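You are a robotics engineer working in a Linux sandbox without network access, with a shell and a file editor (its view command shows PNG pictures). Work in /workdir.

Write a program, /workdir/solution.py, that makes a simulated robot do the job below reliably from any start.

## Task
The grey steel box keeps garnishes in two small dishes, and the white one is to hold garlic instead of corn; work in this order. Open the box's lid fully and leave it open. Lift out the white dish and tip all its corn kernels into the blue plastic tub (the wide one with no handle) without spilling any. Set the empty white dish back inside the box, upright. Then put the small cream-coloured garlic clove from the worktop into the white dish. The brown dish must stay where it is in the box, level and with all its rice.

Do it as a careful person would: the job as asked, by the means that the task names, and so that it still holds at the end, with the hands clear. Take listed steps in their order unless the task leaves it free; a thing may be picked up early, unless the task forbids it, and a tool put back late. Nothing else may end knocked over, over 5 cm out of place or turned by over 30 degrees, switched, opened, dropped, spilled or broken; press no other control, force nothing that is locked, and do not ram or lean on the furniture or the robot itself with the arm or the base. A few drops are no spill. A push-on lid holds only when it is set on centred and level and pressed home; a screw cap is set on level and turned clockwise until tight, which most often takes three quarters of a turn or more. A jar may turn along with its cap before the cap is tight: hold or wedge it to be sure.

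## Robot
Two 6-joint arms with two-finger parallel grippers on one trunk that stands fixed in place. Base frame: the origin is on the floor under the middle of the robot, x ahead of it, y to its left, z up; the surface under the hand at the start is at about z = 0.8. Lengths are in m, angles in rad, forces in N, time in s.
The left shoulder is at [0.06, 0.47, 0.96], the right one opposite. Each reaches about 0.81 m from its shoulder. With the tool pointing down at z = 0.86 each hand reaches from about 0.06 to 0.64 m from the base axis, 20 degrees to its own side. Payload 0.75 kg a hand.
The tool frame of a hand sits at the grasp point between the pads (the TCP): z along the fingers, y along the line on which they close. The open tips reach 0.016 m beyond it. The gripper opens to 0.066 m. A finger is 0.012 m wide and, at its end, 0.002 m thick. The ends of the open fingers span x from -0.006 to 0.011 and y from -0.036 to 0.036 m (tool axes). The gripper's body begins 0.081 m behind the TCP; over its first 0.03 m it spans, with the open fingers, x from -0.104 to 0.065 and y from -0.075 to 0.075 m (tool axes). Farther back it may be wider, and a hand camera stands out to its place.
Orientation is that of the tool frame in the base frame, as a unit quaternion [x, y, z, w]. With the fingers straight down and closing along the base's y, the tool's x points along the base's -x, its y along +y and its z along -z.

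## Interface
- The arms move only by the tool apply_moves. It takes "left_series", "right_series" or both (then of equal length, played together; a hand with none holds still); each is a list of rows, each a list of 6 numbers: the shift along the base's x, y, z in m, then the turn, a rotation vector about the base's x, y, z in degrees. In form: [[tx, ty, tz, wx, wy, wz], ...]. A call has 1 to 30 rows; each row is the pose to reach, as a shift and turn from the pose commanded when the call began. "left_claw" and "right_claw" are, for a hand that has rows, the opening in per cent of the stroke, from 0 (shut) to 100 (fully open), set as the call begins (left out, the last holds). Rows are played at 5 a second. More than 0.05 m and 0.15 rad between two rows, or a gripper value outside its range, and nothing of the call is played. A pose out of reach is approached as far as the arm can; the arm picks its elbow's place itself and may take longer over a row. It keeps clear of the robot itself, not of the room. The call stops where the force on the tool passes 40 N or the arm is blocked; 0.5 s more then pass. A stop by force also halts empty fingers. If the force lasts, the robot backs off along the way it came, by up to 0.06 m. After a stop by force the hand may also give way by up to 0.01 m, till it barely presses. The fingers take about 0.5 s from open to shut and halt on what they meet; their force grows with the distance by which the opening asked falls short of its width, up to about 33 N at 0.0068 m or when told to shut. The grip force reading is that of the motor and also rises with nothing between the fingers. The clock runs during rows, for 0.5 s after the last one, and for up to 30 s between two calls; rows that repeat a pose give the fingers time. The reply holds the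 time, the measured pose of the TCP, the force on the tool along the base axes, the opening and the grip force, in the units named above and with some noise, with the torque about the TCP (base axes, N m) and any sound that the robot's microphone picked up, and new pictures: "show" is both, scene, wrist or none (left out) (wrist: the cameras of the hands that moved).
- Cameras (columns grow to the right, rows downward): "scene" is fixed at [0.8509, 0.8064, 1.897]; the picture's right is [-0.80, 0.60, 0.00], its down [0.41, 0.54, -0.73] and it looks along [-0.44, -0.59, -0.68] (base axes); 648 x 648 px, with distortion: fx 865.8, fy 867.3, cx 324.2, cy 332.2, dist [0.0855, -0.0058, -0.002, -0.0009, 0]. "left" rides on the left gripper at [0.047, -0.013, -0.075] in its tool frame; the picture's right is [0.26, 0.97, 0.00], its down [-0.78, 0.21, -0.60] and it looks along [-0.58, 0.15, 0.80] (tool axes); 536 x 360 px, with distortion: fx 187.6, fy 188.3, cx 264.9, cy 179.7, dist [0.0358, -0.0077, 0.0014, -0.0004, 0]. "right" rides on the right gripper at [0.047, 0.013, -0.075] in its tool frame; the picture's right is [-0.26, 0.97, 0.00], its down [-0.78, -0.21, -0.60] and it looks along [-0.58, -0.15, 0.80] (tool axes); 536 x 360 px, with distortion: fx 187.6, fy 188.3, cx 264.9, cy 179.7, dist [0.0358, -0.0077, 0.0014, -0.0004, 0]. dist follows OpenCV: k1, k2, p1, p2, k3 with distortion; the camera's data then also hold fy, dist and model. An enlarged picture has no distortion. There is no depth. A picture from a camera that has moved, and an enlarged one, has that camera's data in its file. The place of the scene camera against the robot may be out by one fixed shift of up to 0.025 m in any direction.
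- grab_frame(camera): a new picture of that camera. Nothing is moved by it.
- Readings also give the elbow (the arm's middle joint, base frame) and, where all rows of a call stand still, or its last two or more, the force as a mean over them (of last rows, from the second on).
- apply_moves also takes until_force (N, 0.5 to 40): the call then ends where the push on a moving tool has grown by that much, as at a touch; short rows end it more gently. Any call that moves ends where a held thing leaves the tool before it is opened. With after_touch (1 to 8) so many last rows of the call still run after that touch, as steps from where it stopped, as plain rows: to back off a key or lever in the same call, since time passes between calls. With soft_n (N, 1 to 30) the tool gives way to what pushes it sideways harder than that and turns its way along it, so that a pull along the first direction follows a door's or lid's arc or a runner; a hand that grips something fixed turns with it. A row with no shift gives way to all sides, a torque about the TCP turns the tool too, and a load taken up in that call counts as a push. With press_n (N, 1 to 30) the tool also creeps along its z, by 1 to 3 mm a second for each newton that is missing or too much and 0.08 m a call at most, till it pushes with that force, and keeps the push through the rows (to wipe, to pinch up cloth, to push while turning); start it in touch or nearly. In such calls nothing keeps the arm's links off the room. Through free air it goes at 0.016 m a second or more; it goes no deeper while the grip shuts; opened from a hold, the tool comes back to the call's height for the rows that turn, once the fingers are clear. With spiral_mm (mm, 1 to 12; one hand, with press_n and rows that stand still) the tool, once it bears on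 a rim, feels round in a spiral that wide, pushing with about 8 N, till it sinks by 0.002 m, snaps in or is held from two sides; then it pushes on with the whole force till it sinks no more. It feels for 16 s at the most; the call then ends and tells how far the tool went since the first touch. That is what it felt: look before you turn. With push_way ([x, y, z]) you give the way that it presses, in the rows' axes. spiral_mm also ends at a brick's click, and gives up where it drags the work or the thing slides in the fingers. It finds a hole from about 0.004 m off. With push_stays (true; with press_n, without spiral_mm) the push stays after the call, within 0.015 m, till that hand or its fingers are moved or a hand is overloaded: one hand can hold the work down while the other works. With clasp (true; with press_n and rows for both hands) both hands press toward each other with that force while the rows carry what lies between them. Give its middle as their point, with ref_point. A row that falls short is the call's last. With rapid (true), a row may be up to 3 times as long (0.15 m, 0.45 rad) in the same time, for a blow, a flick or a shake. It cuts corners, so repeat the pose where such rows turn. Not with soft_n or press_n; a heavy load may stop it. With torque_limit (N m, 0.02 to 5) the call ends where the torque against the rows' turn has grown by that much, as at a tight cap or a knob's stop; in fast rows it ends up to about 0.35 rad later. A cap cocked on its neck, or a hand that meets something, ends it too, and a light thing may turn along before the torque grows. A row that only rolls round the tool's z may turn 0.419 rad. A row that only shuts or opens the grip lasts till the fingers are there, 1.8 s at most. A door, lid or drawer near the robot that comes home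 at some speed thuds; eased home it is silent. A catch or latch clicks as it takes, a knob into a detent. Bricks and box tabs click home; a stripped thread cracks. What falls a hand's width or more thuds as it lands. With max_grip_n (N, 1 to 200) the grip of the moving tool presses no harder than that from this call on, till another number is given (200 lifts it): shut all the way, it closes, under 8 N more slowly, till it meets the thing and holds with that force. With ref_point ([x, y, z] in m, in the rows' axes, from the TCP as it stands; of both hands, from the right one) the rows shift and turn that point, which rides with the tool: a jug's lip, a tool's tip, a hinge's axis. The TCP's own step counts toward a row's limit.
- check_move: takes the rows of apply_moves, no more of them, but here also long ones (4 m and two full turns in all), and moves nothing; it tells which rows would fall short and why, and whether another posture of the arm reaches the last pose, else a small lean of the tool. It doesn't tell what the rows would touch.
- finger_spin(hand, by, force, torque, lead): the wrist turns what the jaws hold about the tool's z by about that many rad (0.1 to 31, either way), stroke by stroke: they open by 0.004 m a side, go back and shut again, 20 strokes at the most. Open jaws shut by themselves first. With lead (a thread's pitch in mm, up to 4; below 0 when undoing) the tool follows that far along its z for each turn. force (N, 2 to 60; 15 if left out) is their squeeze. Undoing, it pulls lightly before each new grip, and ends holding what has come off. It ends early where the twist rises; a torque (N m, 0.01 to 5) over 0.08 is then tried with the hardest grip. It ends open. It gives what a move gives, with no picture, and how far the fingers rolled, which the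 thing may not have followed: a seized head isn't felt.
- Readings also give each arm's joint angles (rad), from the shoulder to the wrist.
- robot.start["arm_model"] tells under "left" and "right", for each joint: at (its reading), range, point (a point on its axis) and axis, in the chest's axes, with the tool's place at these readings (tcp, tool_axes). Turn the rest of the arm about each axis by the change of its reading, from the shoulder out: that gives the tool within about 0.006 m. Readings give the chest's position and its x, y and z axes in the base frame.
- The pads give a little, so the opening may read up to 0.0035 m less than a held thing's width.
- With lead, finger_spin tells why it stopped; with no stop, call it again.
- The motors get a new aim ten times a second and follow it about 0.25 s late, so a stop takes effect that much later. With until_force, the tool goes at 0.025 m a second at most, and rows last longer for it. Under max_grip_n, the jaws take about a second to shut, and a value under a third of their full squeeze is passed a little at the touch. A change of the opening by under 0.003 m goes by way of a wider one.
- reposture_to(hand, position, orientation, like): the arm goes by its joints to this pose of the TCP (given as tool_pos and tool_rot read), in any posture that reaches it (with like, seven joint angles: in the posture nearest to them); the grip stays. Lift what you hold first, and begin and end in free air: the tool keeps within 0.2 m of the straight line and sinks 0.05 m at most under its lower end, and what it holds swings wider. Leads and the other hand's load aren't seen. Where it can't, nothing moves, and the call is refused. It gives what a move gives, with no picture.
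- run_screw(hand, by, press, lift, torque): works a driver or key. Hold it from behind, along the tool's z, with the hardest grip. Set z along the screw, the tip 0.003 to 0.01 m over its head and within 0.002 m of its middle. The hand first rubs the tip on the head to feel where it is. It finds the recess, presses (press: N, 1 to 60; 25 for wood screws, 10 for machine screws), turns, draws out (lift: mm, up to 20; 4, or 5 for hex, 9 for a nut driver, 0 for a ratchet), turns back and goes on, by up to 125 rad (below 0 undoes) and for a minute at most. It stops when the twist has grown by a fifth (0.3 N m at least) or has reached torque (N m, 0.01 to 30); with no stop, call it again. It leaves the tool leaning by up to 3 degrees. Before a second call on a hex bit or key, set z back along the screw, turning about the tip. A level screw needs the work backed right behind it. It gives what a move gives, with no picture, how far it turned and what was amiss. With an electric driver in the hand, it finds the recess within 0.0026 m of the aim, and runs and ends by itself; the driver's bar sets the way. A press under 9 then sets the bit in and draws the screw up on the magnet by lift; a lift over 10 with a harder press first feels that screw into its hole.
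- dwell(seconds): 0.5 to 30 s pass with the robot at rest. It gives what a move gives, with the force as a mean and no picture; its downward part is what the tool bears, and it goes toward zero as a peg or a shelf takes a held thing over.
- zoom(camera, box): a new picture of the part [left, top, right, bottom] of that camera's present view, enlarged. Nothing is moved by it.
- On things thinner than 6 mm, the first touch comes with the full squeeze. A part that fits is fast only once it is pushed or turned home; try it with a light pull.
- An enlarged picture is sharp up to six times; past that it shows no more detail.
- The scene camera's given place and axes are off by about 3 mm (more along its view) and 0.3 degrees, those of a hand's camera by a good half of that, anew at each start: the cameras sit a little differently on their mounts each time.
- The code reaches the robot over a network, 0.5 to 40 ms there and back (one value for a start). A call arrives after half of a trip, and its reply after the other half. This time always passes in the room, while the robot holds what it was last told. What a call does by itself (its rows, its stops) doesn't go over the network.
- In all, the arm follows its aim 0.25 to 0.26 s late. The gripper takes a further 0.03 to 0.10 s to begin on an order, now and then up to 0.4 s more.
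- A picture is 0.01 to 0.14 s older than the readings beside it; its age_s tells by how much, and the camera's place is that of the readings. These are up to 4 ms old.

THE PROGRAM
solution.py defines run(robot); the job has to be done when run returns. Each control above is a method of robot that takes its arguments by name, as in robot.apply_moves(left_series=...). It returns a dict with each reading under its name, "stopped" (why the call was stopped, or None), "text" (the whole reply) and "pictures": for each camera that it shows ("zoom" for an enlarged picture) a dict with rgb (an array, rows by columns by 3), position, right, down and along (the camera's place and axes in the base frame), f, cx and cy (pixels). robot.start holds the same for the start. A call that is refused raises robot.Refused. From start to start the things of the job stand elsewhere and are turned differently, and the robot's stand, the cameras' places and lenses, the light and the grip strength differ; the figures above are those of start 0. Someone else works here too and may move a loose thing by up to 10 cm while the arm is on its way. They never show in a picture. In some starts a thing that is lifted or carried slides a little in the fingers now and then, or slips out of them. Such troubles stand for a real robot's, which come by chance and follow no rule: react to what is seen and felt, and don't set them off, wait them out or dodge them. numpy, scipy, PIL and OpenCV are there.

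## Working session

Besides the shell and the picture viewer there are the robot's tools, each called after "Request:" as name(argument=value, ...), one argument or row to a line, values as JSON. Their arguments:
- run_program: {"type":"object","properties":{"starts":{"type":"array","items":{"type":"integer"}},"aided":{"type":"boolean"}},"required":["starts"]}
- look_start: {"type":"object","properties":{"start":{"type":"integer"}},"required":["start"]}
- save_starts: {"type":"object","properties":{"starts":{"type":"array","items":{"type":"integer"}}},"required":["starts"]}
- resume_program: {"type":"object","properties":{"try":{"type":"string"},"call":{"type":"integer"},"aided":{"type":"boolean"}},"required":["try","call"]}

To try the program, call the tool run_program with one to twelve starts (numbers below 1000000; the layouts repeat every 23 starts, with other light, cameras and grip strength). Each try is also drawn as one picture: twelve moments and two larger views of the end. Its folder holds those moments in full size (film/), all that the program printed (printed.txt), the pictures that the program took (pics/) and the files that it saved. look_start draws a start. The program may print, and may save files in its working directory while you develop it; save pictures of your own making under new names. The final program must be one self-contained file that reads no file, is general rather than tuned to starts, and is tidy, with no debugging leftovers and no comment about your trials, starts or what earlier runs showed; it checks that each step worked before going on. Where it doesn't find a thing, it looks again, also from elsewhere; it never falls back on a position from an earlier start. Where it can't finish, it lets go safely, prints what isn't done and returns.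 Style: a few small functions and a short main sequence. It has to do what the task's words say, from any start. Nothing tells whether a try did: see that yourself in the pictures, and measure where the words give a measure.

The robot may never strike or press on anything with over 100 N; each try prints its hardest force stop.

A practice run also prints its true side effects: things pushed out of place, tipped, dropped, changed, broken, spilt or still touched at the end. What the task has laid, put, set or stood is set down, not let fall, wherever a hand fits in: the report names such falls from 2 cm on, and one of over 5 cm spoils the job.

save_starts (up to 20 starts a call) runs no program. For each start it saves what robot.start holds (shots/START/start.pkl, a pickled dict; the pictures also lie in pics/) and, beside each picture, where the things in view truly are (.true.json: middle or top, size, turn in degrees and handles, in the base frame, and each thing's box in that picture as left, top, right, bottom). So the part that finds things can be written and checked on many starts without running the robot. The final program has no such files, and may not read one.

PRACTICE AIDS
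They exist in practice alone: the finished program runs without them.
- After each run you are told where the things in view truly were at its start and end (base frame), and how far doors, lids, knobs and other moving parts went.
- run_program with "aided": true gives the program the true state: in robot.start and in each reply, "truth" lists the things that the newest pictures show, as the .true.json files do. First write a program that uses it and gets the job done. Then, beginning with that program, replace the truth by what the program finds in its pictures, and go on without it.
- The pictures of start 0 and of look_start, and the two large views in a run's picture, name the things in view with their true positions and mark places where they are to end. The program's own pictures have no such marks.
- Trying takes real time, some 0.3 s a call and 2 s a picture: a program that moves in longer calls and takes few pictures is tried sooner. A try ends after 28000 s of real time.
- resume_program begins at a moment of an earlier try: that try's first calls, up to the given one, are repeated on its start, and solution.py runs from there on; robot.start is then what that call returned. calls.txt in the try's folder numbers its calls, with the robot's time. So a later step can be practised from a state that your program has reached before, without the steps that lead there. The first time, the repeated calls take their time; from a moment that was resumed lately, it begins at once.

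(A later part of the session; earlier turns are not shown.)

View /tmp/a.png

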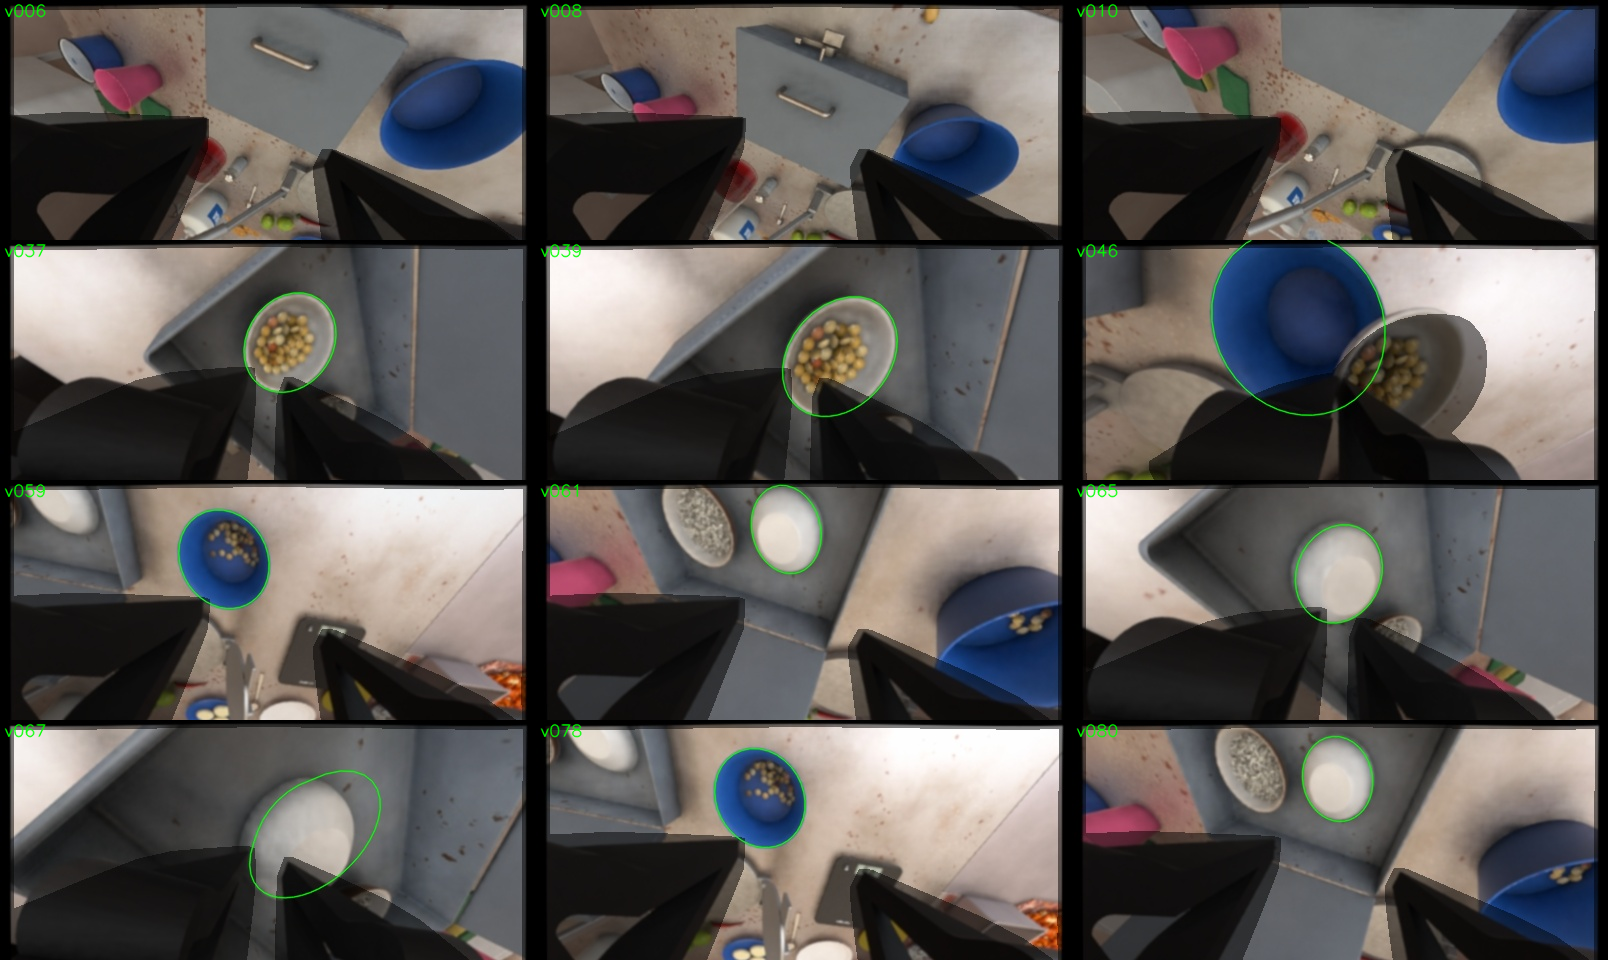

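```bash
cd /workdir; cat dev/p1_see.py
```

```text
"""Open the steel box, tip the white dish's corn into the blue tub, and put the garlic in the dish.

The hand cameras find each thing by fitting its known outline to the picture. Places are kept as
the hand that looked reads them, so that the arm's own errors cancel in the move that follows.
A pose is [x, y, z, heading, lean, roll] in m and degrees: the fingers lean from straight down
toward the heading, and roll about their own axis.
"""
from collections import namedtuple
from contextlib import suppress
from itertools import product
from types import SimpleNamespace

import cv2
import numpy as np
from numpy.linalg import norm
from scipy.optimize import minimize
from scipy.spatial.transform import Rotation

WORKTOP = 0.8
BOX_HALF = np.array([0.09, 0.125])
BOX_FLOOR, BOX_WALL, BOX_TOP = 0.004, 0.065, 0.08
HINGE = np.array([0.09, 0.0, BOX_WALL])
HANDLE = np.array([-0.04, 0.0, 0.106])
DISH_RADIUS, DISH_HEIGHT = 0.0422, 0.03
TUB_RADIUS, TUB_HEIGHT = 0.0665, 0.09

ARM_LENGTH, WRIST_TO_TCP, FULL_OPENING = 0.606, 0.2, 0.066
STAND_EDGE, STAND_TOP = 0.19, 0.835
TRAVEL_HEIGHT = 0.96
LIFT, CARRY = 0.085, 0.13
TRIES = 3
THINNEST_GRIP = 0.0008
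DISH_WALL_SLOPE = 18
PINCH_RADIUS, PINCH_ABOVE_RIM, PINCH_OPENING = 0.042, 0.003, 0.02
GARLIC_GRIP, GARLIC_OPENING = 0.018, 0.04
POUR = [(15, 0.03, 0.05), (45, 0.015, 0.04), (80, 0, 0.02), (122, 0, 0.015)]


class Failure(Exception):
    """A step could not be done."""


# ---------------------------------------------------------------- geometry

def about(axis, degrees):
    return Rotation.from_euler(axis, degrees, degrees=True)


def orientation(pose):
    return about("ZYZ", np.transpose([pose[3], 180 - pose[4], pose[5]]))


def direction(degrees):
    return np.array([np.cos(np.radians(degrees)), np.sin(np.radians(degrees)), 0.0])


def bearing(vector):
    return np.degrees(np.arctan2(vector[1], vector[0]))


def up(height):
    return np.array([0.0, 0.0, height])


def rings(*layers):
    """Points on level circles, each given as (radius, height)."""
    return np.array([r * direction(a) + up(z) for r, z in layers for a in range(0, 360, 10)])


def finger(side, width):
    """Corners of one finger in the tool frame."""
    return np.array([[0.002 + x * min(0.006 + 0.3 * back, 0.022), side * (width / 2 + y * (0.003 + 0.34 * back)), 0.016 - back]
                     for back in np.linspace(0, 0.076, 9) for x in (-1, 1) for y in (0, 1)])


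# ---------------------------------------------------------------- seeing

def grey_paint(r, g, b):
    glare = np.maximum(b - 0.15, 0)
    return np.where(b - r > 0.55, 0, np.clip(b - r - glare, -0.05, 0.25))


def blue(r, g, b):
    return np.clip(b - r - 0.3, 0, 0.8)


def pale(r, g, b):
    return np.clip(r, -1.0, 0.1)


def yellow(r, g, b):
    return np.clip(g - b - 0.7 * np.abs(r - g - 0.1), 0, 0.6)


Thing = namedtuple("Thing", "name shape colour contrast foot step")
BOX = Thing("the box", np.array(list(product(*zip(-BOX_HALF, BOX_HALF), (0, BOX_TOP)))),
            grey_paint, 0.08, WORKTOP, 0.02)
TUB = Thing("the tub", rings((0.047, 0), (TUB_RADIUS, TUB_HEIGHT)), blue, 0.4, WORKTOP, 0.02)
DISH = Thing("the white dish", rings((0.02, 0.002), (0.035, 0.016), (DISH_RADIUS, DISH_HEIGHT - 0.001)),
             pale, 0.25, WORKTOP + BOX_FLOOR, 0.012)
CORN = Thing("the corn", rings((0.028, 0.015)), yellow, 0.1, WORKTOP + BOX_FLOOR, 0.01)
GARLIC = Thing("the garlic", rings((0.004, 0.0005), (0.008, 0.0035), (0.0092, 0.007), (0.008, 0.0105), (0.004, 0.0135)),
               yellow, 0.15, WORKTOP, 0.006)


class View:
    """One picture of a hand camera, without distortion, and the part that the hand leaves free."""

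    def __init__(self, picture, tcp, hidden):
        self.lens = np.array([[picture["f"], 0, picture["cx"]], [0, picture["fy"], picture["cy"]], [0, 0, 1]])
        self.axes = np.array([picture["right"], picture["down"], picture["along"]])
        self.eye, self.tcp = np.array(picture["position"]), tcp
        rgb = cv2.undistort(np.float32(picture["rgb"]) + 4, self.lens, np.array(picture["dist"]))
        self.tone = np.log(cv2.GaussianBlur(np.maximum(rgb, 4), (0, 0), 0.7))
        blocked = np.uint8(rgb.min(axis=2) < 3.9)
        for body in hidden:
            cv2.fillConvexPoly(blocked, cv2.convexHull(np.int32(self.pixels(body))), 1)
        self.free = cv2.dilate(blocked, np.ones((9, 9))) == 0

    def pixels(self, points):
        seen = (points - self.eye) @ (self.lens @ self.axes).T
        return np.float32(seen[:, :2] / np.maximum(seen[:, 2:], 0.005))

    def worktop_tone(self):
        """The worktop's colour, from the warmer of the pixels that it may fill."""
        grid = np.array(list(product(np.arange(0.26, 0.55, 0.005), np.arange(-0.4, 0.5, 0.005), [WORKTOP])))
        u, v = np.int32(self.pixels(grid)).T
        inside = (u >= 0) & (v >= 0) & (u < self.free.shape[1]) & (v < self.free.shape[0])
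        u, v = u[inside], v[inside]
        tones = self.tone[v, u][self.free[v, u]]
        warmth = tones[:, 0] - tones[:, 2]
        return np.median(tones[warmth > np.percentile(warmth, 30)], axis=0)

    def summer(self, values):
        """A function that gives the sum of the values, and the free area, within a convex outline."""
        layers = np.dstack([values * self.free, self.free])
        totals = np.pad(np.cumsum(layers, axis=1, dtype=float), ((0, 0), (1, 0), (0, 0)))

        def total(outline):
            hull = cv2.convexHull(outline)[:, 0]
            hull = np.roll(hull, -hull[:, 1].argmin(), axis=0)
            low = hull[:, 1].argmax()
            rows = np.arange(max(int(np.ceil(hull[0, 1])), 0), min(int(hull[low, 1]) + 1, len(totals)))
            ends = []
            for side in (hull[:low + 1], np.vstack([hull[:1], hull[:low - 1:-1]])):
                at = np.clip(np.interp(rows, side[:, 1], side[:, 0]) + 0.5, 0, totals.shape[1] - 1.001)
                k, part = at.astype(int), at[:, None] % 1
                ends.append((totals[rows, k] * (1 - part) + totals[rows, k + 1] * part).sum(axis=0))
            return ends[0] - ends[1]
        return total

    def contrast(self, total, points):
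        """Mean value inside an outline and in a band round it; None where too little is in view."""
        outline = self.pixels(points)
        middle = outline.mean(axis=0)
        inner, outer = total(outline), total(middle + 1.35 * (outline - middle))
        band = outer - inner
        if inner[1] < np.clip(0.3 * cv2.contourArea(cv2.convexHull(outline)), 20, 8000) or band[1] < 0.12 * inner[1]:
            return None
        return inner[0] / inner[1], band[0] / band[1]

    def fit(self, thing, total, start, yaw):
        """Slide, turn and tilt the thing's outline until it best covers the thing in the picture."""
        middle = thing.shape.mean(axis=0)
        sight = (start + middle - self.eye) / (self.eye - start - middle)[2]
        slack = np.array([0.04, 0.04, 0.008, 0.2, 0.05, 0.05])
        weight = 0.1 * np.sqrt(total(self.pixels(thing.shape + start))[1])

        def placed(x):
            """The outline's points as seen, and the foot's place with the hand's tilt error taken out."""
            tilt = Rotation.from_rotvec([x[4], x[5], 0])
            centre = start + middle + [x[0], x[1], 0] - x[2] * sight
            points = centre + (tilt * Rotation.from_rotvec(up(np.radians(yaw) + x[3]))).apply(thing.shape - middle)
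            return points, self.tcp + tilt.inv().apply(centre - self.tcp) - middle

        def cost(x):
            points, foot = placed(x)
            return weight * np.sum((np.r_[foot - start, x[3:]] / slack) ** 2) - total(self.pixels(points))[0]

        x = np.zeros(6)
        for size in (0.6, -0.4, 0.2):
            corners = np.vstack([x, x + size * np.diag([thing.step, thing.step, *slack[2:]])])
            x = minimize(cost, x, method="Nelder-Mead", options=dict(initial_simplex=corners, maxfev=350)).x
        points, foot = placed(x)
        return np.r_[foot, yaw + np.degrees(x[3])], points

    def find(self, thing, near, within, allowed=None):
        """[x, y, z, yaw] of the middle of the thing's foot, or None if it is not seen near there."""
        values = thing.colour(*self.tone.transpose(2, 0, 1))
        total = self.summer(values)
        best, start, levels = 0, None, None
        for dx, dy in product(*[np.arange(-half, half + 1e-6, thing.step) for half in np.broadcast_to(within, 2)]):
            spot = np.array([near[0] + dx, near[1] + dy, thing.foot])
            means = self.contrast(total, thing.shape + spot)
            if means and means[0] - means[1] > best and (allowed is None or allowed(spot)):
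                best, start, levels = means[0] - means[1], spot, means
        if best < thing.contrast:
            return None
        total = self.summer(np.clip((values - np.mean(levels)) / (best / 2), -1, 1))
        place, points = self.fit(thing, total, start, near[3] if len(near) > 3 else 0)
        means = self.contrast(total, points)
        self.last = (best, means, points)
        return place if means and means[0] - means[1] > 1.0 else None

    def yellow_area(self, dish):
        """How much of the dish's inside is yellower than the rest of it, in square metres."""
        inside = np.zeros(self.free.shape, np.uint8)
        outline = self.pixels(rings((0.036, DISH_HEIGHT)) + dish[:3])
        cv2.fillConvexPoly(inside, cv2.convexHull(np.int32(outline)), 1)
        tones = self.tone[(inside > 0) & self.free]
        tint = (tones[:, 0] + tones[:, 1]) / 2 - tones[:, 2]
        return np.pi * 0.036 ** 2 * np.sum(tint > np.percentile(tint, 25) + 0.15) / inside.sum()
```

```bash
cd /workdir; cat dev/p2_hand.py
```

```text
# ---------------------------------------------------------------- planning

def shifted(pose, shift):
    return pose + np.r_[shift, 0, 0, 0]


def drawn_back(pose, distance):
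    return shifted(pose, orientation(pose).apply([0, 0, -distance]))


def in_box(box, point):
    """A point given in the box's own frame, in the base frame."""
    return box[:3] + about("z", box[3]).apply(point)


def path(poses, step):
    """The rows that lead from the first pose through the others."""
    rows = []
    for a, b in zip(poses, poses[1:]):
        count = max(norm(b[:3] - a[:3]) / step, np.abs(b[3:] - a[3:]).sum() / 8, 1)
        rows += list(np.linspace(a, b, int(np.ceil(count)) + 1)[1:])
    return rows


def gripper(width):
    """Points on the fingers, the rail and the camera mounts, in the tool frame."""
    rail = product((-0.03, 0, 0.03), np.linspace(-0.075, 0.075, 11), (-0.081, -0.12))
    mounts = product(np.linspace(-0.104, 0.065, 12), (-0.03, 0, 0.03), (-0.081, -0.12))
    return np.vstack([finger(-1, width), finger(1, width), list(rail), list(mounts)])


def outside(points, low, high):
    gap = np.maximum(np.array(low) - points, points - high)
    return norm(np.maximum(gap, 0), axis=1) + np.minimum(gap.max(axis=1), 0)


def clearance(poses, body, box, vessels):
    """The least distance from the body to the open box, the things behind it, the stand and round vessels."""
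    points = np.vstack([orientation(pose).apply(body) + pose[:3] for pose in poses])
    local = about("z", -box[3]).apply(points - box[:3])
    inner = BOX_HALF - 0.003
    walls = np.maximum(outside(local, [*-BOX_HALF, -1], [*BOX_HALF, BOX_WALL]),
                       -outside(local, [*-inner, -1], [*inner, 1]))
    hook = outside(local, [-0.123, -0.055, 0.015], [-0.09, 0.015, 0.05])
    behind = outside(local, [BOX_HALF[0], -1, 0], [1, 1, 0.25])
    stand = outside(points, [-1, -1, 0], [STAND_EDGE, 1, STAND_TOP])
    rounds = [np.maximum(norm(points[:, :2] - place[:2], axis=1) - thing.shape[:, 0].max(),
                         points[:, 2] - place[2] - thing.shape[:, 2].max()) for thing, place in vessels]
    return np.min([walls, hook, behind, stand, *rounds])


# ---------------------------------------------------------------- one arm

class Hand:
    """One arm with its gripper and camera."""

    def __init__(self, robot, side):
        self.robot, self.side = robot, side
        self.shoulder = np.add(robot.start["arm_model"][side]["point"][1], robot.start["chest position"])
        self.read(robot.start)
        self.pose, self.commanded = np.r_[self.position, 0, 0, 0], self.rotation
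        self.white = None
        self.load = None

    def read(self, reply):
        self.position = np.array(reply[self.side + "_tool_pos"])
        self.rotation = Rotation.from_quat(reply[self.side + "_tool_rot"])
        self.width = reply[self.side + "_grip_width"]

    def reaches(self, *poses):
        """Whether the arm can take these poses well inside its length and its wrist's ranges."""
        poses = np.array(poses)
        tool = orientation(poses.T)
        span = poses[:, :3] - tool.apply(up(WRIST_TO_TCP)) - self.shoulder
        length = norm(span, axis=1)
        if length.max() > ARM_LENGTH - 0.017 or length.min() < 0.23:
            return False
        slope = np.degrees(np.arcsin(span[:, 2] / length) - np.arccos(length / ARM_LENGTH))
        wrist = about("ZY", np.c_[bearing(span.T), 90 - slope]).inv() * tool
        twist, bend, spin = np.abs(wrist.as_euler("ZYZ", degrees=True)).T
        return twist.max() < 130 and bend.min() > 15 and bend.max() < 120 and spin.max() < 165

    def within_reach(self, pose):
        """The pose, drawn in on the level if the arm is too short for it."""
        span = drawn_back(pose, WRIST_TO_TCP)[:3] - self.shoulder
        excess = norm(span[:2]) - np.sqrt((ARM_LENGTH - 0.004) ** 2 - span[2] ** 2)
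        return shifted(pose, -max(excess, 0) * direction(bearing(span)))

    def play(self, rows, **options):
        series, turn = [], self.commanded
        for row in rows:
            wanted = (orientation(row) * turn.inv()).as_rotvec()
            turn = Rotation.from_rotvec(wanted * 0.145 / max(norm(wanted), 0.145)) * turn
            series.append([*(row - self.pose)[:3], *(turn * self.commanded.inv()).as_rotvec(degrees=True)])
        reply = self.robot.apply_moves(**{self.side + "_series": np.array(series).tolist()}, **options)
        self.read(reply)
        self.pose, self.commanded = rows[-1], turn
        if reply["stopped"] or "out of reach" in reply["text"]:
            nearest = min(rows, key=lambda row: (orientation(row) * self.rotation.inv()).magnitude())
            self.pose, self.commanded = np.r_[self.position, nearest[3:]], self.rotation
            raise Failure(f"the {self.side} hand was stopped ({reply['stopped'] or 'out of reach'})")

    def move(self, *poses, step=0.03, opening=None, **options):
        if opening is not None:
            options[self.side + "_claw"] = 100 * opening / FULL_OPENING
        rows = [self.within_reach(row) for row in path([self.pose, *poses], step)]
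        for first in range(0, len(rows), 22):
            self.play(rows[first:first + 22], **options)

    def settle(self, pose, within=0.004, step=0.015):
        """Come down on a pose, leading the soft arm by as much as it trails."""
        for _ in range(3):
            lead = np.clip(self.pose[:3] - self.position, [-0.008, -0.008, -0.006], 0.008)
            self.move(shifted(pose, lead), step=step)
            if norm((pose[:3] - self.position) * [1, 1, 2]) < within:
                break

    def grip(self, opening, force=200):
        self.move(*[self.pose] * 5, opening=opening, max_grip_n=force)

    def travel(self, pose, **options):
        """Go to a pose by way of a height that clears the tub and the box."""
        ends = [np.r_[p[:2], max(p[2], TRAVEL_HEIGHT), p[3:]] for p in (self.pose, pose)]
        self.move(*ends, pose, **options)

    def park(self):
        side = np.sign(self.shoulder[1])
        self.travel(np.array([0.3, 0.38 * side, 1.1, -20 * side, 0, 0]))

    def vantage(self, point, distance):
        """The most upright pose that points the fingers at a point from a distance."""
        heading = bearing(point - self.shoulder)
        poses = [drawn_back(np.r_[point, heading, lean, heading], distance) for lean in range(0, 65, 5)]
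        return next((pose for pose in poses if self.reaches(pose)), poses[-1])

    def look(self):
        picture = self.robot.grab_frame(camera=self.side)["pictures"][self.side]
        parts = [finger(-1, self.width), finger(1, self.width)] + ([] if self.load is None else [self.load])
        view = View(picture, self.position, [self.rotation.apply(p) + self.position for p in parts])
        if self.white is None:
            self.white = view.worktop_tone()
        view.tone -= self.white
        return view

    def search(self, thing, near, within, distance, **options):
        """Look for a thing from above where it should be, and if need be from round about."""
        for dx, dy in ((0, 0), (-0.06, 0), (0.07, 0), (-0.03, 0.12), (-0.03, -0.12)):
            point = np.array([near[0] + dx, near[1] + dy, thing.foot + thing.shape[:, 2].max()])
            self.travel(self.vantage(point, distance))
            if self.load is None and self.width < FULL_OPENING - 0.005:
                self.grip(FULL_OPENING)
            place = self.look().find(thing, near, within, **options)
            if place is not None:
                return place
        raise Failure(f"{thing.name} was not found")

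    def home_in(self, thing, place, offset, heights):
        """Come down on a pose that is fixed to a thing, and look again at each height on the way."""
        for height in heights:
            for _ in range(3):
                self.settle(shifted(offset, place[:3] + up(height)), within=0.015)
                seen = self.look().find(thing, place, 2 * thing.step)
                if seen is None:
                    raise Failure(f"{thing.name} is no longer where it was")
                moved, place = norm(seen[:2] - place[:2]), seen
                if moved < 0.012:
                    break
        return place
```

```bash
cd /workdir; cat dev/p3_job.py; cat dev/p9_dev.py; cat dev/mk.sh; cat dev/sum.py; ls; ls dev; ls tries 2>/dev/null | tail -30
```

```text
# ---------------------------------------------------------------- the lid

def on_lid(box, point, angle):
    """Where a point, given in the box's frame with the lid shut, is with the lid opened by the angle."""
    return in_box(box, HINGE + about("y", angle).apply(point - HINGE))


def at_handle(box, angle):
    return drawn_back(np.r_[on_lid(box, HANDLE, angle), 90 + box[3], 25, 0], 0.004)


def under_lid(box, angle):
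    return np.r_[on_lid(box, HINGE + [-0.14, 0.08, 0], angle), box[3] - 28, 57, 0]


def take_handle(hand, box):
    """Grip the lid's handle. Returns the box's place as this hand sees it."""
    seen = hand.search(BOX, box, 0.12, 0.22)
    offset = shifted(drawn_back(at_handle(seen, 0), 0.08), -seen[:3])
    hand.travel(shifted(offset, seen[:3]))
    seen = hand.home_in(BOX, seen, offset, [0])
    if norm(seen[:2] - box[:2]) > 0.035:
        raise Failure("the box is no longer where it was")
    hand.move(drawn_back(at_handle(seen, 0), 0.04), opening=0.04)
    hand.settle(at_handle(seen, 0), within=0.008)
    hand.grip(0, force=15)
    if not 0.002 < hand.width < 0.014:
        raise Failure("the lid's handle was missed")
    return seen


def open_lid(left, right, job):
    """The right hand raises the lid by its handle, then the left one swings it over from beneath."""
    job.box = left.search(BOX, left.search(BOX, [0.43, -0.1], 0.16, 0.24), 0.04, 0.2)
    left.park()
    box = take_handle(right, job.box)
    arc = [at_handle(box, angle) for angle in range(0, 49, 4)]
    approach = [shifted(under_lid(job.box, 30), shift) for shift in ([-0.08, 0.06, 0.1], [-0.05, 0.02, 0.01], [0, 0, 0])]
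    right.move(*arc[1:])
    if right.width < 0.002:
        raise Failure("the lid's handle slipped out")
    left.move(*approach[:2], opening=0)
    left.move(approach[2], under_lid(job.box, 36), step=0.015)
    right.grip(0.025)
    right.move(shifted(right.pose, [0.01, -0.02, 0.05]))
    right.park()
    left.move(*[under_lid(job.box, angle) for angle in np.linspace(36, 91, 16)[1:]])
    left.move(shifted(left.pose, [-0.12, 0.04, 0.04]), opening=FULL_OPENING)
    corn = left.search(CORN, in_box(job.box, [0, 0.03, 0]), (0.06, 0.11), 0.19)
    job.dish = left.search(DISH, corn, 0.024, 0.17)
    job.other_dish = np.r_[2 * job.box[:2] - job.dish[:2], job.dish[2]]


# ---------------------------------------------------------------- the corn

def best_of(options, what):
    """The entry with the highest merit among (merit, entry) pairs."""
    if not options:
        raise Failure(f"{what} is out of reach")
    print('best', what, max(options, key=lambda option: option[0]))
    return max(options, key=lambda option: option[0])[1]


def plan_pinch(hand, job):
    """A pose, relative to the dish's foot, with one finger inside the rim and the other outside."""
    toward = bearing(job.dish[:3] - hand.shoulder)
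    body = gripper(PINCH_OPENING)
    options = []
    for side, lean, veer in product(range(140, 200, 8), range(12, 36, 3), (-15, 0, 15, 30)):
        rim = PINCH_RADIUS * direction(side) + up(DISH_HEIGHT + PINCH_ABOVE_RIM)
        offset = np.r_[rim, toward + veer, lean, toward + veer - side + 270]
        pose = shifted(offset, job.dish[:3])
        if hand.reaches(pose, shifted(pose, up(LIFT))):
            room = clearance([pose], body, job.box, [(TUB, job.tub)])
            outward_lean = -lean * np.cos(np.radians(toward + veer - side))
            options.append((min(room, 0.012) - 0.0006 * abs(outward_lean - DISH_WALL_SLOPE), offset))
    return best_of(options, DISH.name)


def take_dish(hand, job):
    """Grip the dish by its rim. Returns the hand's pose relative to the dish's foot."""
    offset = plan_pinch(hand, job)
    hand.travel(shifted(offset, job.dish[:3] + up(LIFT)), opening=PINCH_OPENING)
    job.dish = hand.home_in(DISH, job.dish, offset, (LIFT, 0.03))
    hand.settle(shifted(offset, job.dish[:3]), step=0.008)
    hand.grip(0)
    if not THINNEST_GRIP < hand.width < 0.014:
        raise Failure("the dish's rim was missed")
    offset = np.r_[hand.position - job.dish[:3], offset[3:]]
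    hand.load = orientation(offset).inv().apply(DISH.shape * [1.15, 1.15, 1] - offset[:3])
    return offset


def pouring_poses(offset, tub, heading):
    """Poses that tip the held dish about its far lip over the middle of the tub."""
    lip = orientation(offset).inv().apply(DISH_RADIUS * direction(offset[3]) + up(DISH_HEIGHT) - offset[:3])
    poses = []
    for tip, ahead, height in POUR:
        pose = np.r_[tub[:3] + ahead * direction(heading) + up(TUB_HEIGHT + height), heading, offset[4] - tip, offset[5]]
        poses.append(shifted(pose, -orientation(pose).apply(lip)))
    return poses


def plan_pour(hand, offset, job):
    """The direction in which the dish is tipped with the most room."""
    straight = offset[5] + bearing(job.tub[:3] - hand.shoulder)
    options = []
    for heading in straight + np.arange(-160, 161, 10):
        poses = pouring_poses(offset, job.tub, heading)
        if hand.reaches(*poses):
            room = clearance(poses, gripper(0.004), job.box, [(TUB, job.tub)])
            options.append((min(room, 0.025) - 0.00005 * abs(heading - offset[3]), heading))
    return best_of(options, TUB.name)


def pour(hand, offset, job):
    for _ in range(4):
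        heading = plan_pour(hand, offset, job)
        beside = 0.08 * direction(bearing(-offset) + heading - offset[3]) + up(0.015)
        hand.move(shifted(pouring_poses(offset, job.tub, heading)[0], beside), step=0.02)
        seen = hand.look().find(TUB, job.tub, 0.12)
        if seen is None:
            raise Failure("the tub is no longer where it was")
        moved, job.tub = norm(seen[:2] - job.tub[:2]), seen
        if moved < 0.02:
            break
    poses = pouring_poses(offset, job.tub, heading)
    hand.move(*poses[:3], step=0.02)
    hand.move(poses[3], step=0.005)
    hand.robot.grab_frame(camera='scene')
    hand.move(*[poses[3] + [0, 0, 0, 0, swing, 0] for swing in (0, 6, 0, 6, 0, 0, 0)])
    hand.move(*poses[2::-1])


def empty_dish(left, right, job):
    job.tub = left.search(TUB, [0.4, 0.22], 0.2, 0.22)
    job.dish = left.search(DISH, job.dish, 0.036, 0.15)
    offset = take_dish(left, job)
    stood = left.pose
    try:
        left.move(shifted(stood, up(CARRY)), step=0.012)
        pour(left, offset, job)
    finally:
        left.move(shifted(stood, up(CARRY)), step=0.02)
        left.move(shifted(stood, up(0.03)), step=0.02)
        left.move(stood, step=0.008)
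        left.grip(PINCH_OPENING)
        left.load = None
        left.move(shifted(stood, up(LIFT)), step=0.015)
    job.dish = left.search(DISH, job.dish, 0.036, 0.15)
    area = left.look().yellow_area(job.dish)
    print('yellow', area * 1e6)
    if area > 15e-6:
        raise Failure("corn is left in the white dish")


# ---------------------------------------------------------------- the garlic

def reach_options(hand, point, opening, box, vessels):
    """Poses with the fingers at a point, as (merit, pose): roomy, upright and with level fingertips."""
    toward = bearing(point - hand.shoulder)
    body = gripper(opening)
    options = []
    for lean, veer, spin in product((0, 10, 20, 30, 40), range(-60, 90, 30), range(-120, 150, 30)):
        pose = np.r_[point, toward + veer, lean, veer + spin]
        if (lean or not veer) and hand.reaches(pose, shifted(pose, up(LIFT))):
            slant = abs(orientation(pose).apply([0, 1, 0])[2])
            room = clearance([pose], body, box, vessels)
            options.append((min(room, 0.016) - 0.0002 * lean - 0.03 * slant - 0.00001 * abs(spin), pose))
    return options


def plan_garlic(hands, garlic, job):
    """The hand that best takes the garlic and brings it into the dish, and its two poses relative to them."""
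    vessels = [(TUB, job.tub), (DISH, job.other_dish), (DISH, job.dish)]
    options = []
    for hand in hands:
        picks = reach_options(hand, garlic[:3] + up(GARLIC_GRIP), GARLIC_OPENING, job.box, vessels)
        drops = reach_options(hand, job.dish[:3] + up(GARLIC_GRIP + 0.007), 0.026, job.box, vessels[:2])
        if picks and drops:
            pick, drop = (max(found, key=lambda option: option[0]) for found in (picks, drops))
            options.append((2 * pick[0] + drop[0], (hand, shifted(pick[1], -garlic[:3]), shifted(drop[1], -job.dish[:3]))))
    return best_of(options, GARLIC.name)


def garlic_in_dish(hand, job):
    job.dish = hand.search(DISH, job.dish, 0.036, 0.15)
    return hand.look().find(GARLIC._replace(foot=job.dish[2] + 0.004), job.dish, 0.024) is not None


def add_garlic(left, right, job):
    def in_the_open(spot):
        return all(norm(spot[:2] - place[:2]) > radius
                   for place, radius in ((job.tub, 0.055), (job.dish, 0.04), (job.other_dish, 0.045)))

    garlic = left.search(GARLIC, [0.32, 0.05], (0.09, 0.3), 0.25, allowed=in_the_open)
    hand, pick, drop = plan_garlic((left, right), garlic, job)
    if hand is right:
        left.park()
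    garlic = hand.search(GARLIC, garlic, 0.03, 0.15, allowed=in_the_open)
    hand.travel(shifted(pick, garlic[:3] + up(LIFT)), opening=GARLIC_OPENING)
    garlic = hand.home_in(GARLIC, garlic, pick, (LIFT, 0.025))
    hand.settle(shifted(pick, garlic[:3]), step=0.008)
    hand.look()
    hand.grip(0, force=12)
    hand.move(shifted(hand.pose, up(LIFT)), step=0.015)
    if not 0.008 < hand.width < 0.026:
        raise Failure("the garlic was missed")
    hand.load = GARLIC.shape
    hand.travel(shifted(drop, job.dish[:3] + up(LIFT)))
    job.dish = hand.home_in(DISH, job.dish, drop, [LIFT, 0.04])
    hand.settle(shifted(drop, job.dish[:3]), within=0.006, step=0.01)
    hand.grip(hand.width + 0.01)
    hand.load = None
    hand.move(shifted(hand.pose, up(LIFT)), step=0.015)
    if not garlic_in_dish(hand, job):
        raise Failure("the garlic is not in the white dish")


# ---------------------------------------------------------------- the job

def withdraw(*hands):
    for hand in hands:
        with suppress(Failure):
            hand.grip(max(hand.width + 0.012, 0.02) if hand.width < 0.05 else FULL_OPENING)
            hand.load = None
            hand.park()


def run(robot):
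    hands = Hand(robot, "left"), Hand(robot, "right")
    job = SimpleNamespace()
    steps = [(open_lid, "open the lid"), (empty_dish, "empty the white dish into the tub"),
             (add_garlic, "put the garlic into the white dish")]
    withdraw(*hands)
    for number, (step, _) in enumerate(steps):
        for _ in range(TRIES):
            try:
                step(*hands, job)
                break
            except Failure as failure:
                print(f"Trouble: {failure}")
                withdraw(*hands)
        else:
            print("Not done:", "; ".join(name for _, name in steps[number:]))
            return
    withdraw(*hands)


# ================= dev wrapper
import pickle, builtins, traceback
np.set_printoptions(precision=4, suppress=True, linewidth=200)
def print(*a):
    with open('mylog.txt', 'a') as f: builtins.print(*a, file=f)
    if a and isinstance(a[0], str) and a[0][:1].isupper(): builtins.print(*a)
class Rec:
    def __init__(s, robot):
        s.r = robot; s.log = [('start', {}, robot.start)]; s.start = robot.start; s.Refused = robot.Refused
    def __getattr__(s, n):
        def f(**k):
            rep = getattr(s.r, n)(**k); s.log.append((n, k, rep)); _S['n'] = len(s.log)-1; _S['rep'] = rep; return rep
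        return f
    def save(s):
        out = []
        for n, k, rep in s.log:
            rep = dict(rep); rep['pictures'] = {c: {a: b for a, b in p.items() if a != 'rgb'} for c, p in (rep.get('pictures') or {}).items()}
            out.append((n, k, rep))
        pickle.dump(out, open('log.pkl', 'wb')); pickle.dump(_S['finds'], open('finds.pkl', 'wb'))
_S = {'n': 0, 'finds': []}
_run, _move, _find, _look = run, Hand.move, View.find, Hand.look
def _m(s, *p, **k):
    try: return _move(s, *p, **k)
    finally:
        r = _S['rep']
        print(_S['n'], s.side[0], 't%.0f' % r['t'], 'to', np.round(p[-1][:3], 4), np.round(p[-1][3:]), 'err', ((s.position-p[-1][:3])*1000).round(1), 'F', np.round(r[s.side+'_ft_force']), 'w', s.width, r['stopped'] or '', 'REACH '+r['text'].split('out of reach')[1][:150] if 'out of reach' in r['text'] else '')
def _l(s):
    v = _look(s); v.n = _S['n']; v.white = s.white; v.side = s.side; v.truth = _S['rep'].get('truth'); v.last = None
    v.im = (np.exp(v.tone+s.white)-4).clip(0, 255).astype(np.uint8); v.im[~v.free] //= 2
    cv2.imwrite('v%03d.jpg' % v.n, v.im[:240, :, ::-1]); return v
def _f(v, thing, near, within, *a, **k):
    v.last = None; r = _find(v, thing, near, within, *a, **k)
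    if v.last: cv2.polylines(v.im, [cv2.convexHull(np.int32(np.clip(v.pixels(v.last[2]), -3000, 3000)*16))], True, (0, 255, 0) if r is not None else (255, 0, 0), 1, cv2.LINE_AA, 4)
    cv2.imwrite('v%03d.jpg' % v.n, v.im[:240, :, ::-1])
    nm = {'the box': 'cash box', 'the tub': 'plastic tub', 'the garlic': 'garlic clove'}.get(thing.name, 'dip dish')
    T = [np.r_[t['centre'][:2], t['foot_top_z'][0]] for t in (v.truth or []) if t['name'] == nm]
    e = None if r is None or not T else (min((r[:3]-t for t in T), key=norm)*1000).round(1)
    print('  see', v.n, v.side[0], thing.name, r, 'vs truth', e, v.last and np.round([v.last[0], *(v.last[1] or (0,0))], 2).tolist())
    _S['finds'].append(dict(n=v.n, thing=thing.name, near=near, within=within, r=r, white=v.white, free=np.packbits(v.free), tcp=v.tcp, side=v.side))
    return r
np.set_printoptions(legacy="1.25")
Hand.move, View.find, Hand.look = _m, _f, _l
def run(robot):
    robot = Rec(robot)
    try: _run(robot)
    except Exception: builtins.print(traceback.format_exc()[-700:])
    finally: robot.save()
cd /workdir/dev; cat p1_see.py p2_hand.py p3_job.py > core.py; cat core.py p9_dev.py > ../solution.py; python -m pyflakes core.py 2>/dev/null
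import sys,glob,re
# sum.py run-prefix : compact summary of dev logs
for d in sorted(glob.glob(f'/workdir/runs/{sys.argv[1]}_start*'),key=lambda d:int(d.split('start')[1])):
    L=open(d+'/mylog.txt').read().split('\n');o=[]
    for l in L:
        m=re.match(r'  see (\d+) (\w) the (?:white )?(\w+) (.*) vs truth (.*?) (\[[^\[]*\]|None)$',l)
        if m:
            e=m.group(5);c=m.group(6).strip('[]').split(',')[0]
            o.append(f"{m.group(3)[0]}{m.group(2)}"+('✗' if m.group(4)=='None' else '' if e=='None' else '(%s)'%','.join('%.0f'%float(x) for x in e.strip('[]').split()))+c[1:])
        elif l[:1].isupper() or l.startswith('yellow') or 'REACH' in l: o.append('<'+l[:60]+'>')
    print(d.split('/')[-1],' '.join(o))
dev
pics
runs
shots
solution.py
start0
tab.py
c2.py
col.py
common.py
core.py
e1.py
e2.py
e3.py
errs.pkl
fit0.py
g1.py
k2.py
kin.py
lib0.py
masks.pkl
mk.sh
p1_see.py
p2_hand.py
p3_job.py
p9_dev.py
show.py
sum.py
t1.py
t2.py
tr.py
v1.py
```

```bash
cd /workdir; ls runs; ls runs/013_start4 runs/013_start4/pics; cat runs/013_start4/mylog.txt | cut -c1-200 | head -40; cat dev/tr.py; cat dev/show.py; ls shots/4 shots/4/pics; nproc
```

```text
002_start1
004_start1
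005_start1
006_start0
006_start10
006_start15
006_start2
006_start20
006_start4
007_start1
008_start1
009_start1
010_start1
011_start0
011_start10
011_start2
011_start4
012_start0
013_start10
013_start15
013_start16
013_start2
013_start20
013_start22
013_start4
013_start7
runs/013_start4:
calls.txt
film
film.png
finds.pkl
log.pkl
mylog.txt
pics
printed.txt
solution.py
v006.jpg
v008.jpg
v010.jpg
v012.jpg
v014.jpg
v020.jpg
v022.jpg
v024.jpg
v026.jpg
v028.jpg
v034.jpg
v036.jpg
v038.jpg
v040.jpg
v042.jpg

runs/013_start4/pics:
000_left.json
000_left.png
000_right.json
000_right.png
000_scene.json
000_scene.png
008_left.json
008_left.png
010_left.json
010_left.png
012_left.json
012_left.png
015_left.json
015_left.png
017_left.json
017_left.png
025_left.json
025_left.png
027_left.json
027_left.png
029_left.json
029_left.png
032_left.json
032_left.png
034_left.json
034_left.png
042_left.json
042_left.png
044_left.json
044_left.png
046_left.json
046_left.png
049_left.json
049_left.png
051_left.json
051_left.png
1 l t2 to [0.2727 0.0991 1.1337] [0. 0. 0.] err [ 0.6 -1.5 -3.6] F [  9. -15.  12.] w 0.0659  
2 l t4 to [0.3  0.38 1.1 ] [-20.   0.   0.] err [3.5 1.4 1.6] F [11. -5.  9.] w 0.0659  
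3 r t6 to [ 0.2724 -0.099   1.1338] [0. 0. 0.] err [ 1.   1.7 -1.1] F [ 7. 13. 12.] w 0.066  
4 r t9 to [ 0.3  -0.38  1.1 ] [20.  0.  0.] err [ 0.6 -0.6  3.2] F [12.  5.  9.] w 0.066  
5 l t13 to [ 0.3748 -0.0149  1.0975] [-57.  25. -57.] err [-0.1  3.5 -1.7] F [-16.  25. -15.] w 0.0659  
  see 6 l the box None vs truth None None
7 l t14 to [ 0.3216 -0.0109  1.0975] [-61.  25. -61.] err [  2.4  -2.5 -15.2] F [ 14. -23.  11.] w 0.0659  
  see 8 l the box None vs truth None None
9 l t16 to [ 0.4267 -0.005   1.0878] [-52.  30. -52.] err [-2.4 -0.3 -2.1] F [-18.  22. -14.] w 0.0659  
  see 10 l the box None vs truth None None
11 l t18 to [0.3626 0.0696 1.1118] [-53.  15. -53.] err [  4.1  -4.1 -12.2] F [ 16. -21.  10.] w 0.0659  
  see 12 l the box None vs truth None None
13 l t21 to [ 0.3392 -0.0965  1.0766] [-64.  35. -64.] err [ 0.6  4.6 -1.4] F [-12.  26. -10.] w 0.0659  
  see 14 l the box None vs truth None None
Trouble: the box was not found
15 l t23 to [ 0.3392 -0.0965  1.0766] [-64.  35. -64.] err [ 0.8  3.9 -1.4] F [-8. 16. -4.] w 0.0659  
16 l t27 to [0.3  0.38 1.1 ] [-20.   0.   0.] err [2.3 1.2 5. ] F [11. -5.  7.] w 0.0659  
17 r t29 to [ 0.3  -0.38  1.1 ] [20.  0.  0.] err [-0.3 -1.7  3.5] F [4. 3. 0.] w 0.066  
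18 r t30 to [ 0.3  -0.38  1.1 ] [20.  0.  0.] err [-0.3 -1.7  3.5] F [4. 2. 1.] w 0.066  
19 l t34 to [ 0.3748 -0.0149  1.0975] [-57.  25. -57.] err [ 0.9  3.2 -1.1] F [-15.  25. -14.] w 0.0659  
  see 20 l the box None vs truth None None
21 l t35 to [ 0.3216 -0.0109  1.0975] [-61.  25. -61.] err [  3.7  -1.9 -15.9] F [ 13. -23.   9.] w 0.0659  
  see 22 l the box None vs truth None None
23 l t37 to [ 0.4267 -0.005   1.0878] [-52.  30. -52.] err [-1.6  2.2 -1.3] F [-18.  22. -14.] w 0.0659  
  see 24 l the box None vs truth None None
25 l t39 to [0.3626 0.0696 1.1118] [-53.  15. -53.] err [  3.2  -1.7 -13.7] F [ 16. -19.  10.] w 0.0659  
  see 26 l the box None vs truth None None
27 l t42 to [ 0.3392 -0.0965  1.0766] [-64.  35. -64.] err [-0.7  4.4 -4.1] F [-13.  27. -11.] w 0.0659  
  see 28 l the box None vs truth None None
Trouble: the box was not found
29 l t44 to [ 0.3392 -0.0965  1.0766] [-64.  35. -64.] err [-0.7  4.  -3.6] F [-11.  22.  -8.] w 0.0659  
30 l t48 to [0.3  0.38 1.1 ] [-20.   0.   0.] err [ 3.3 -0.2  2.6] F [11. -5.  6.] w 0.0659  
31 r t50 to [ 0.3  -0.38  1.1 ] [20.  0.  0.] err [-0.7 -1.7  4.4] F [3. 2. 1.] w 0.066  
32 r t51 to [ 0.3  -0.38  1.1 ] [20.  0.  0.] err [-0.8 -1.7  4.4] F [ 3.  1. -0.] w 0.066  
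33 l t55 to [ 0.3748 -0.0149  1.0975] [-57.  25. -57.] err [-0.2  2.6  0.5] F [-16.  24. -16.] w 0.0659  
  see 34 l the box None vs truth None None
35 l t56 to [ 0.3216 -0.0109  1.0975] [-61.  25. -61.] err [  3.3  -2.4 -15.5] F [ 14. -23.  10.] w 0.0659  
  see 36 l the box None vs truth None None
37 l t58 to [ 0.4267 -0.005   1.0878] [-52.  30. -52.] err [-3.6  2.2 -0. ] F [-18.  22. -12.] w 0.0659  
  see 38 l the box None vs truth None None
import sys,pickle,numpy as np
# tr.py run name [from to]: calls at which a thing's true place changed
L=pickle.load(open(f'/workdir/runs/{sys.argv[1]}/log.pkl','rb'));last=None;o=[]
for i,(n,k,r) in enumerate(L):
    T=[t for t in r.get('truth',[]) if t['name']==sys.argv[2]]
    if not T: continue
    t=max(T,key=lambda t:t['centre'][1]);c=np.r_[t['centre'],t.get('tilt',0)/1000]
    if last is None or abs(c-last).max()>.0025: o.append(f"{i}:{t['centre']}t{t.get('tilt')}");last=c
print(sys.argv[1],' '.join(o).replace(', ',','))
import sys
from common import *
# show.py out cols scale files...
ims=[cv2.imread(f)[:,:,::-1].copy() for f in sys.argv[4:]]
for i,f in zip(ims,sys.argv[4:]): cv2.putText(i,f.split('/')[-1][:-4],(4,16),0,.55,(0,255,0),1,cv2.LINE_AA)
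sheet(ims,int(sys.argv[2]),sys.argv[1],float(sys.argv[3]))
shots/4:
pics
start.pkl

shots/4/pics:
000_left.json
000_left.png
000_left.true.json
000_right.json
000_right.png
000_right.true.json
000_scene.json
000_scene.png
000_scene.true.json
2
```

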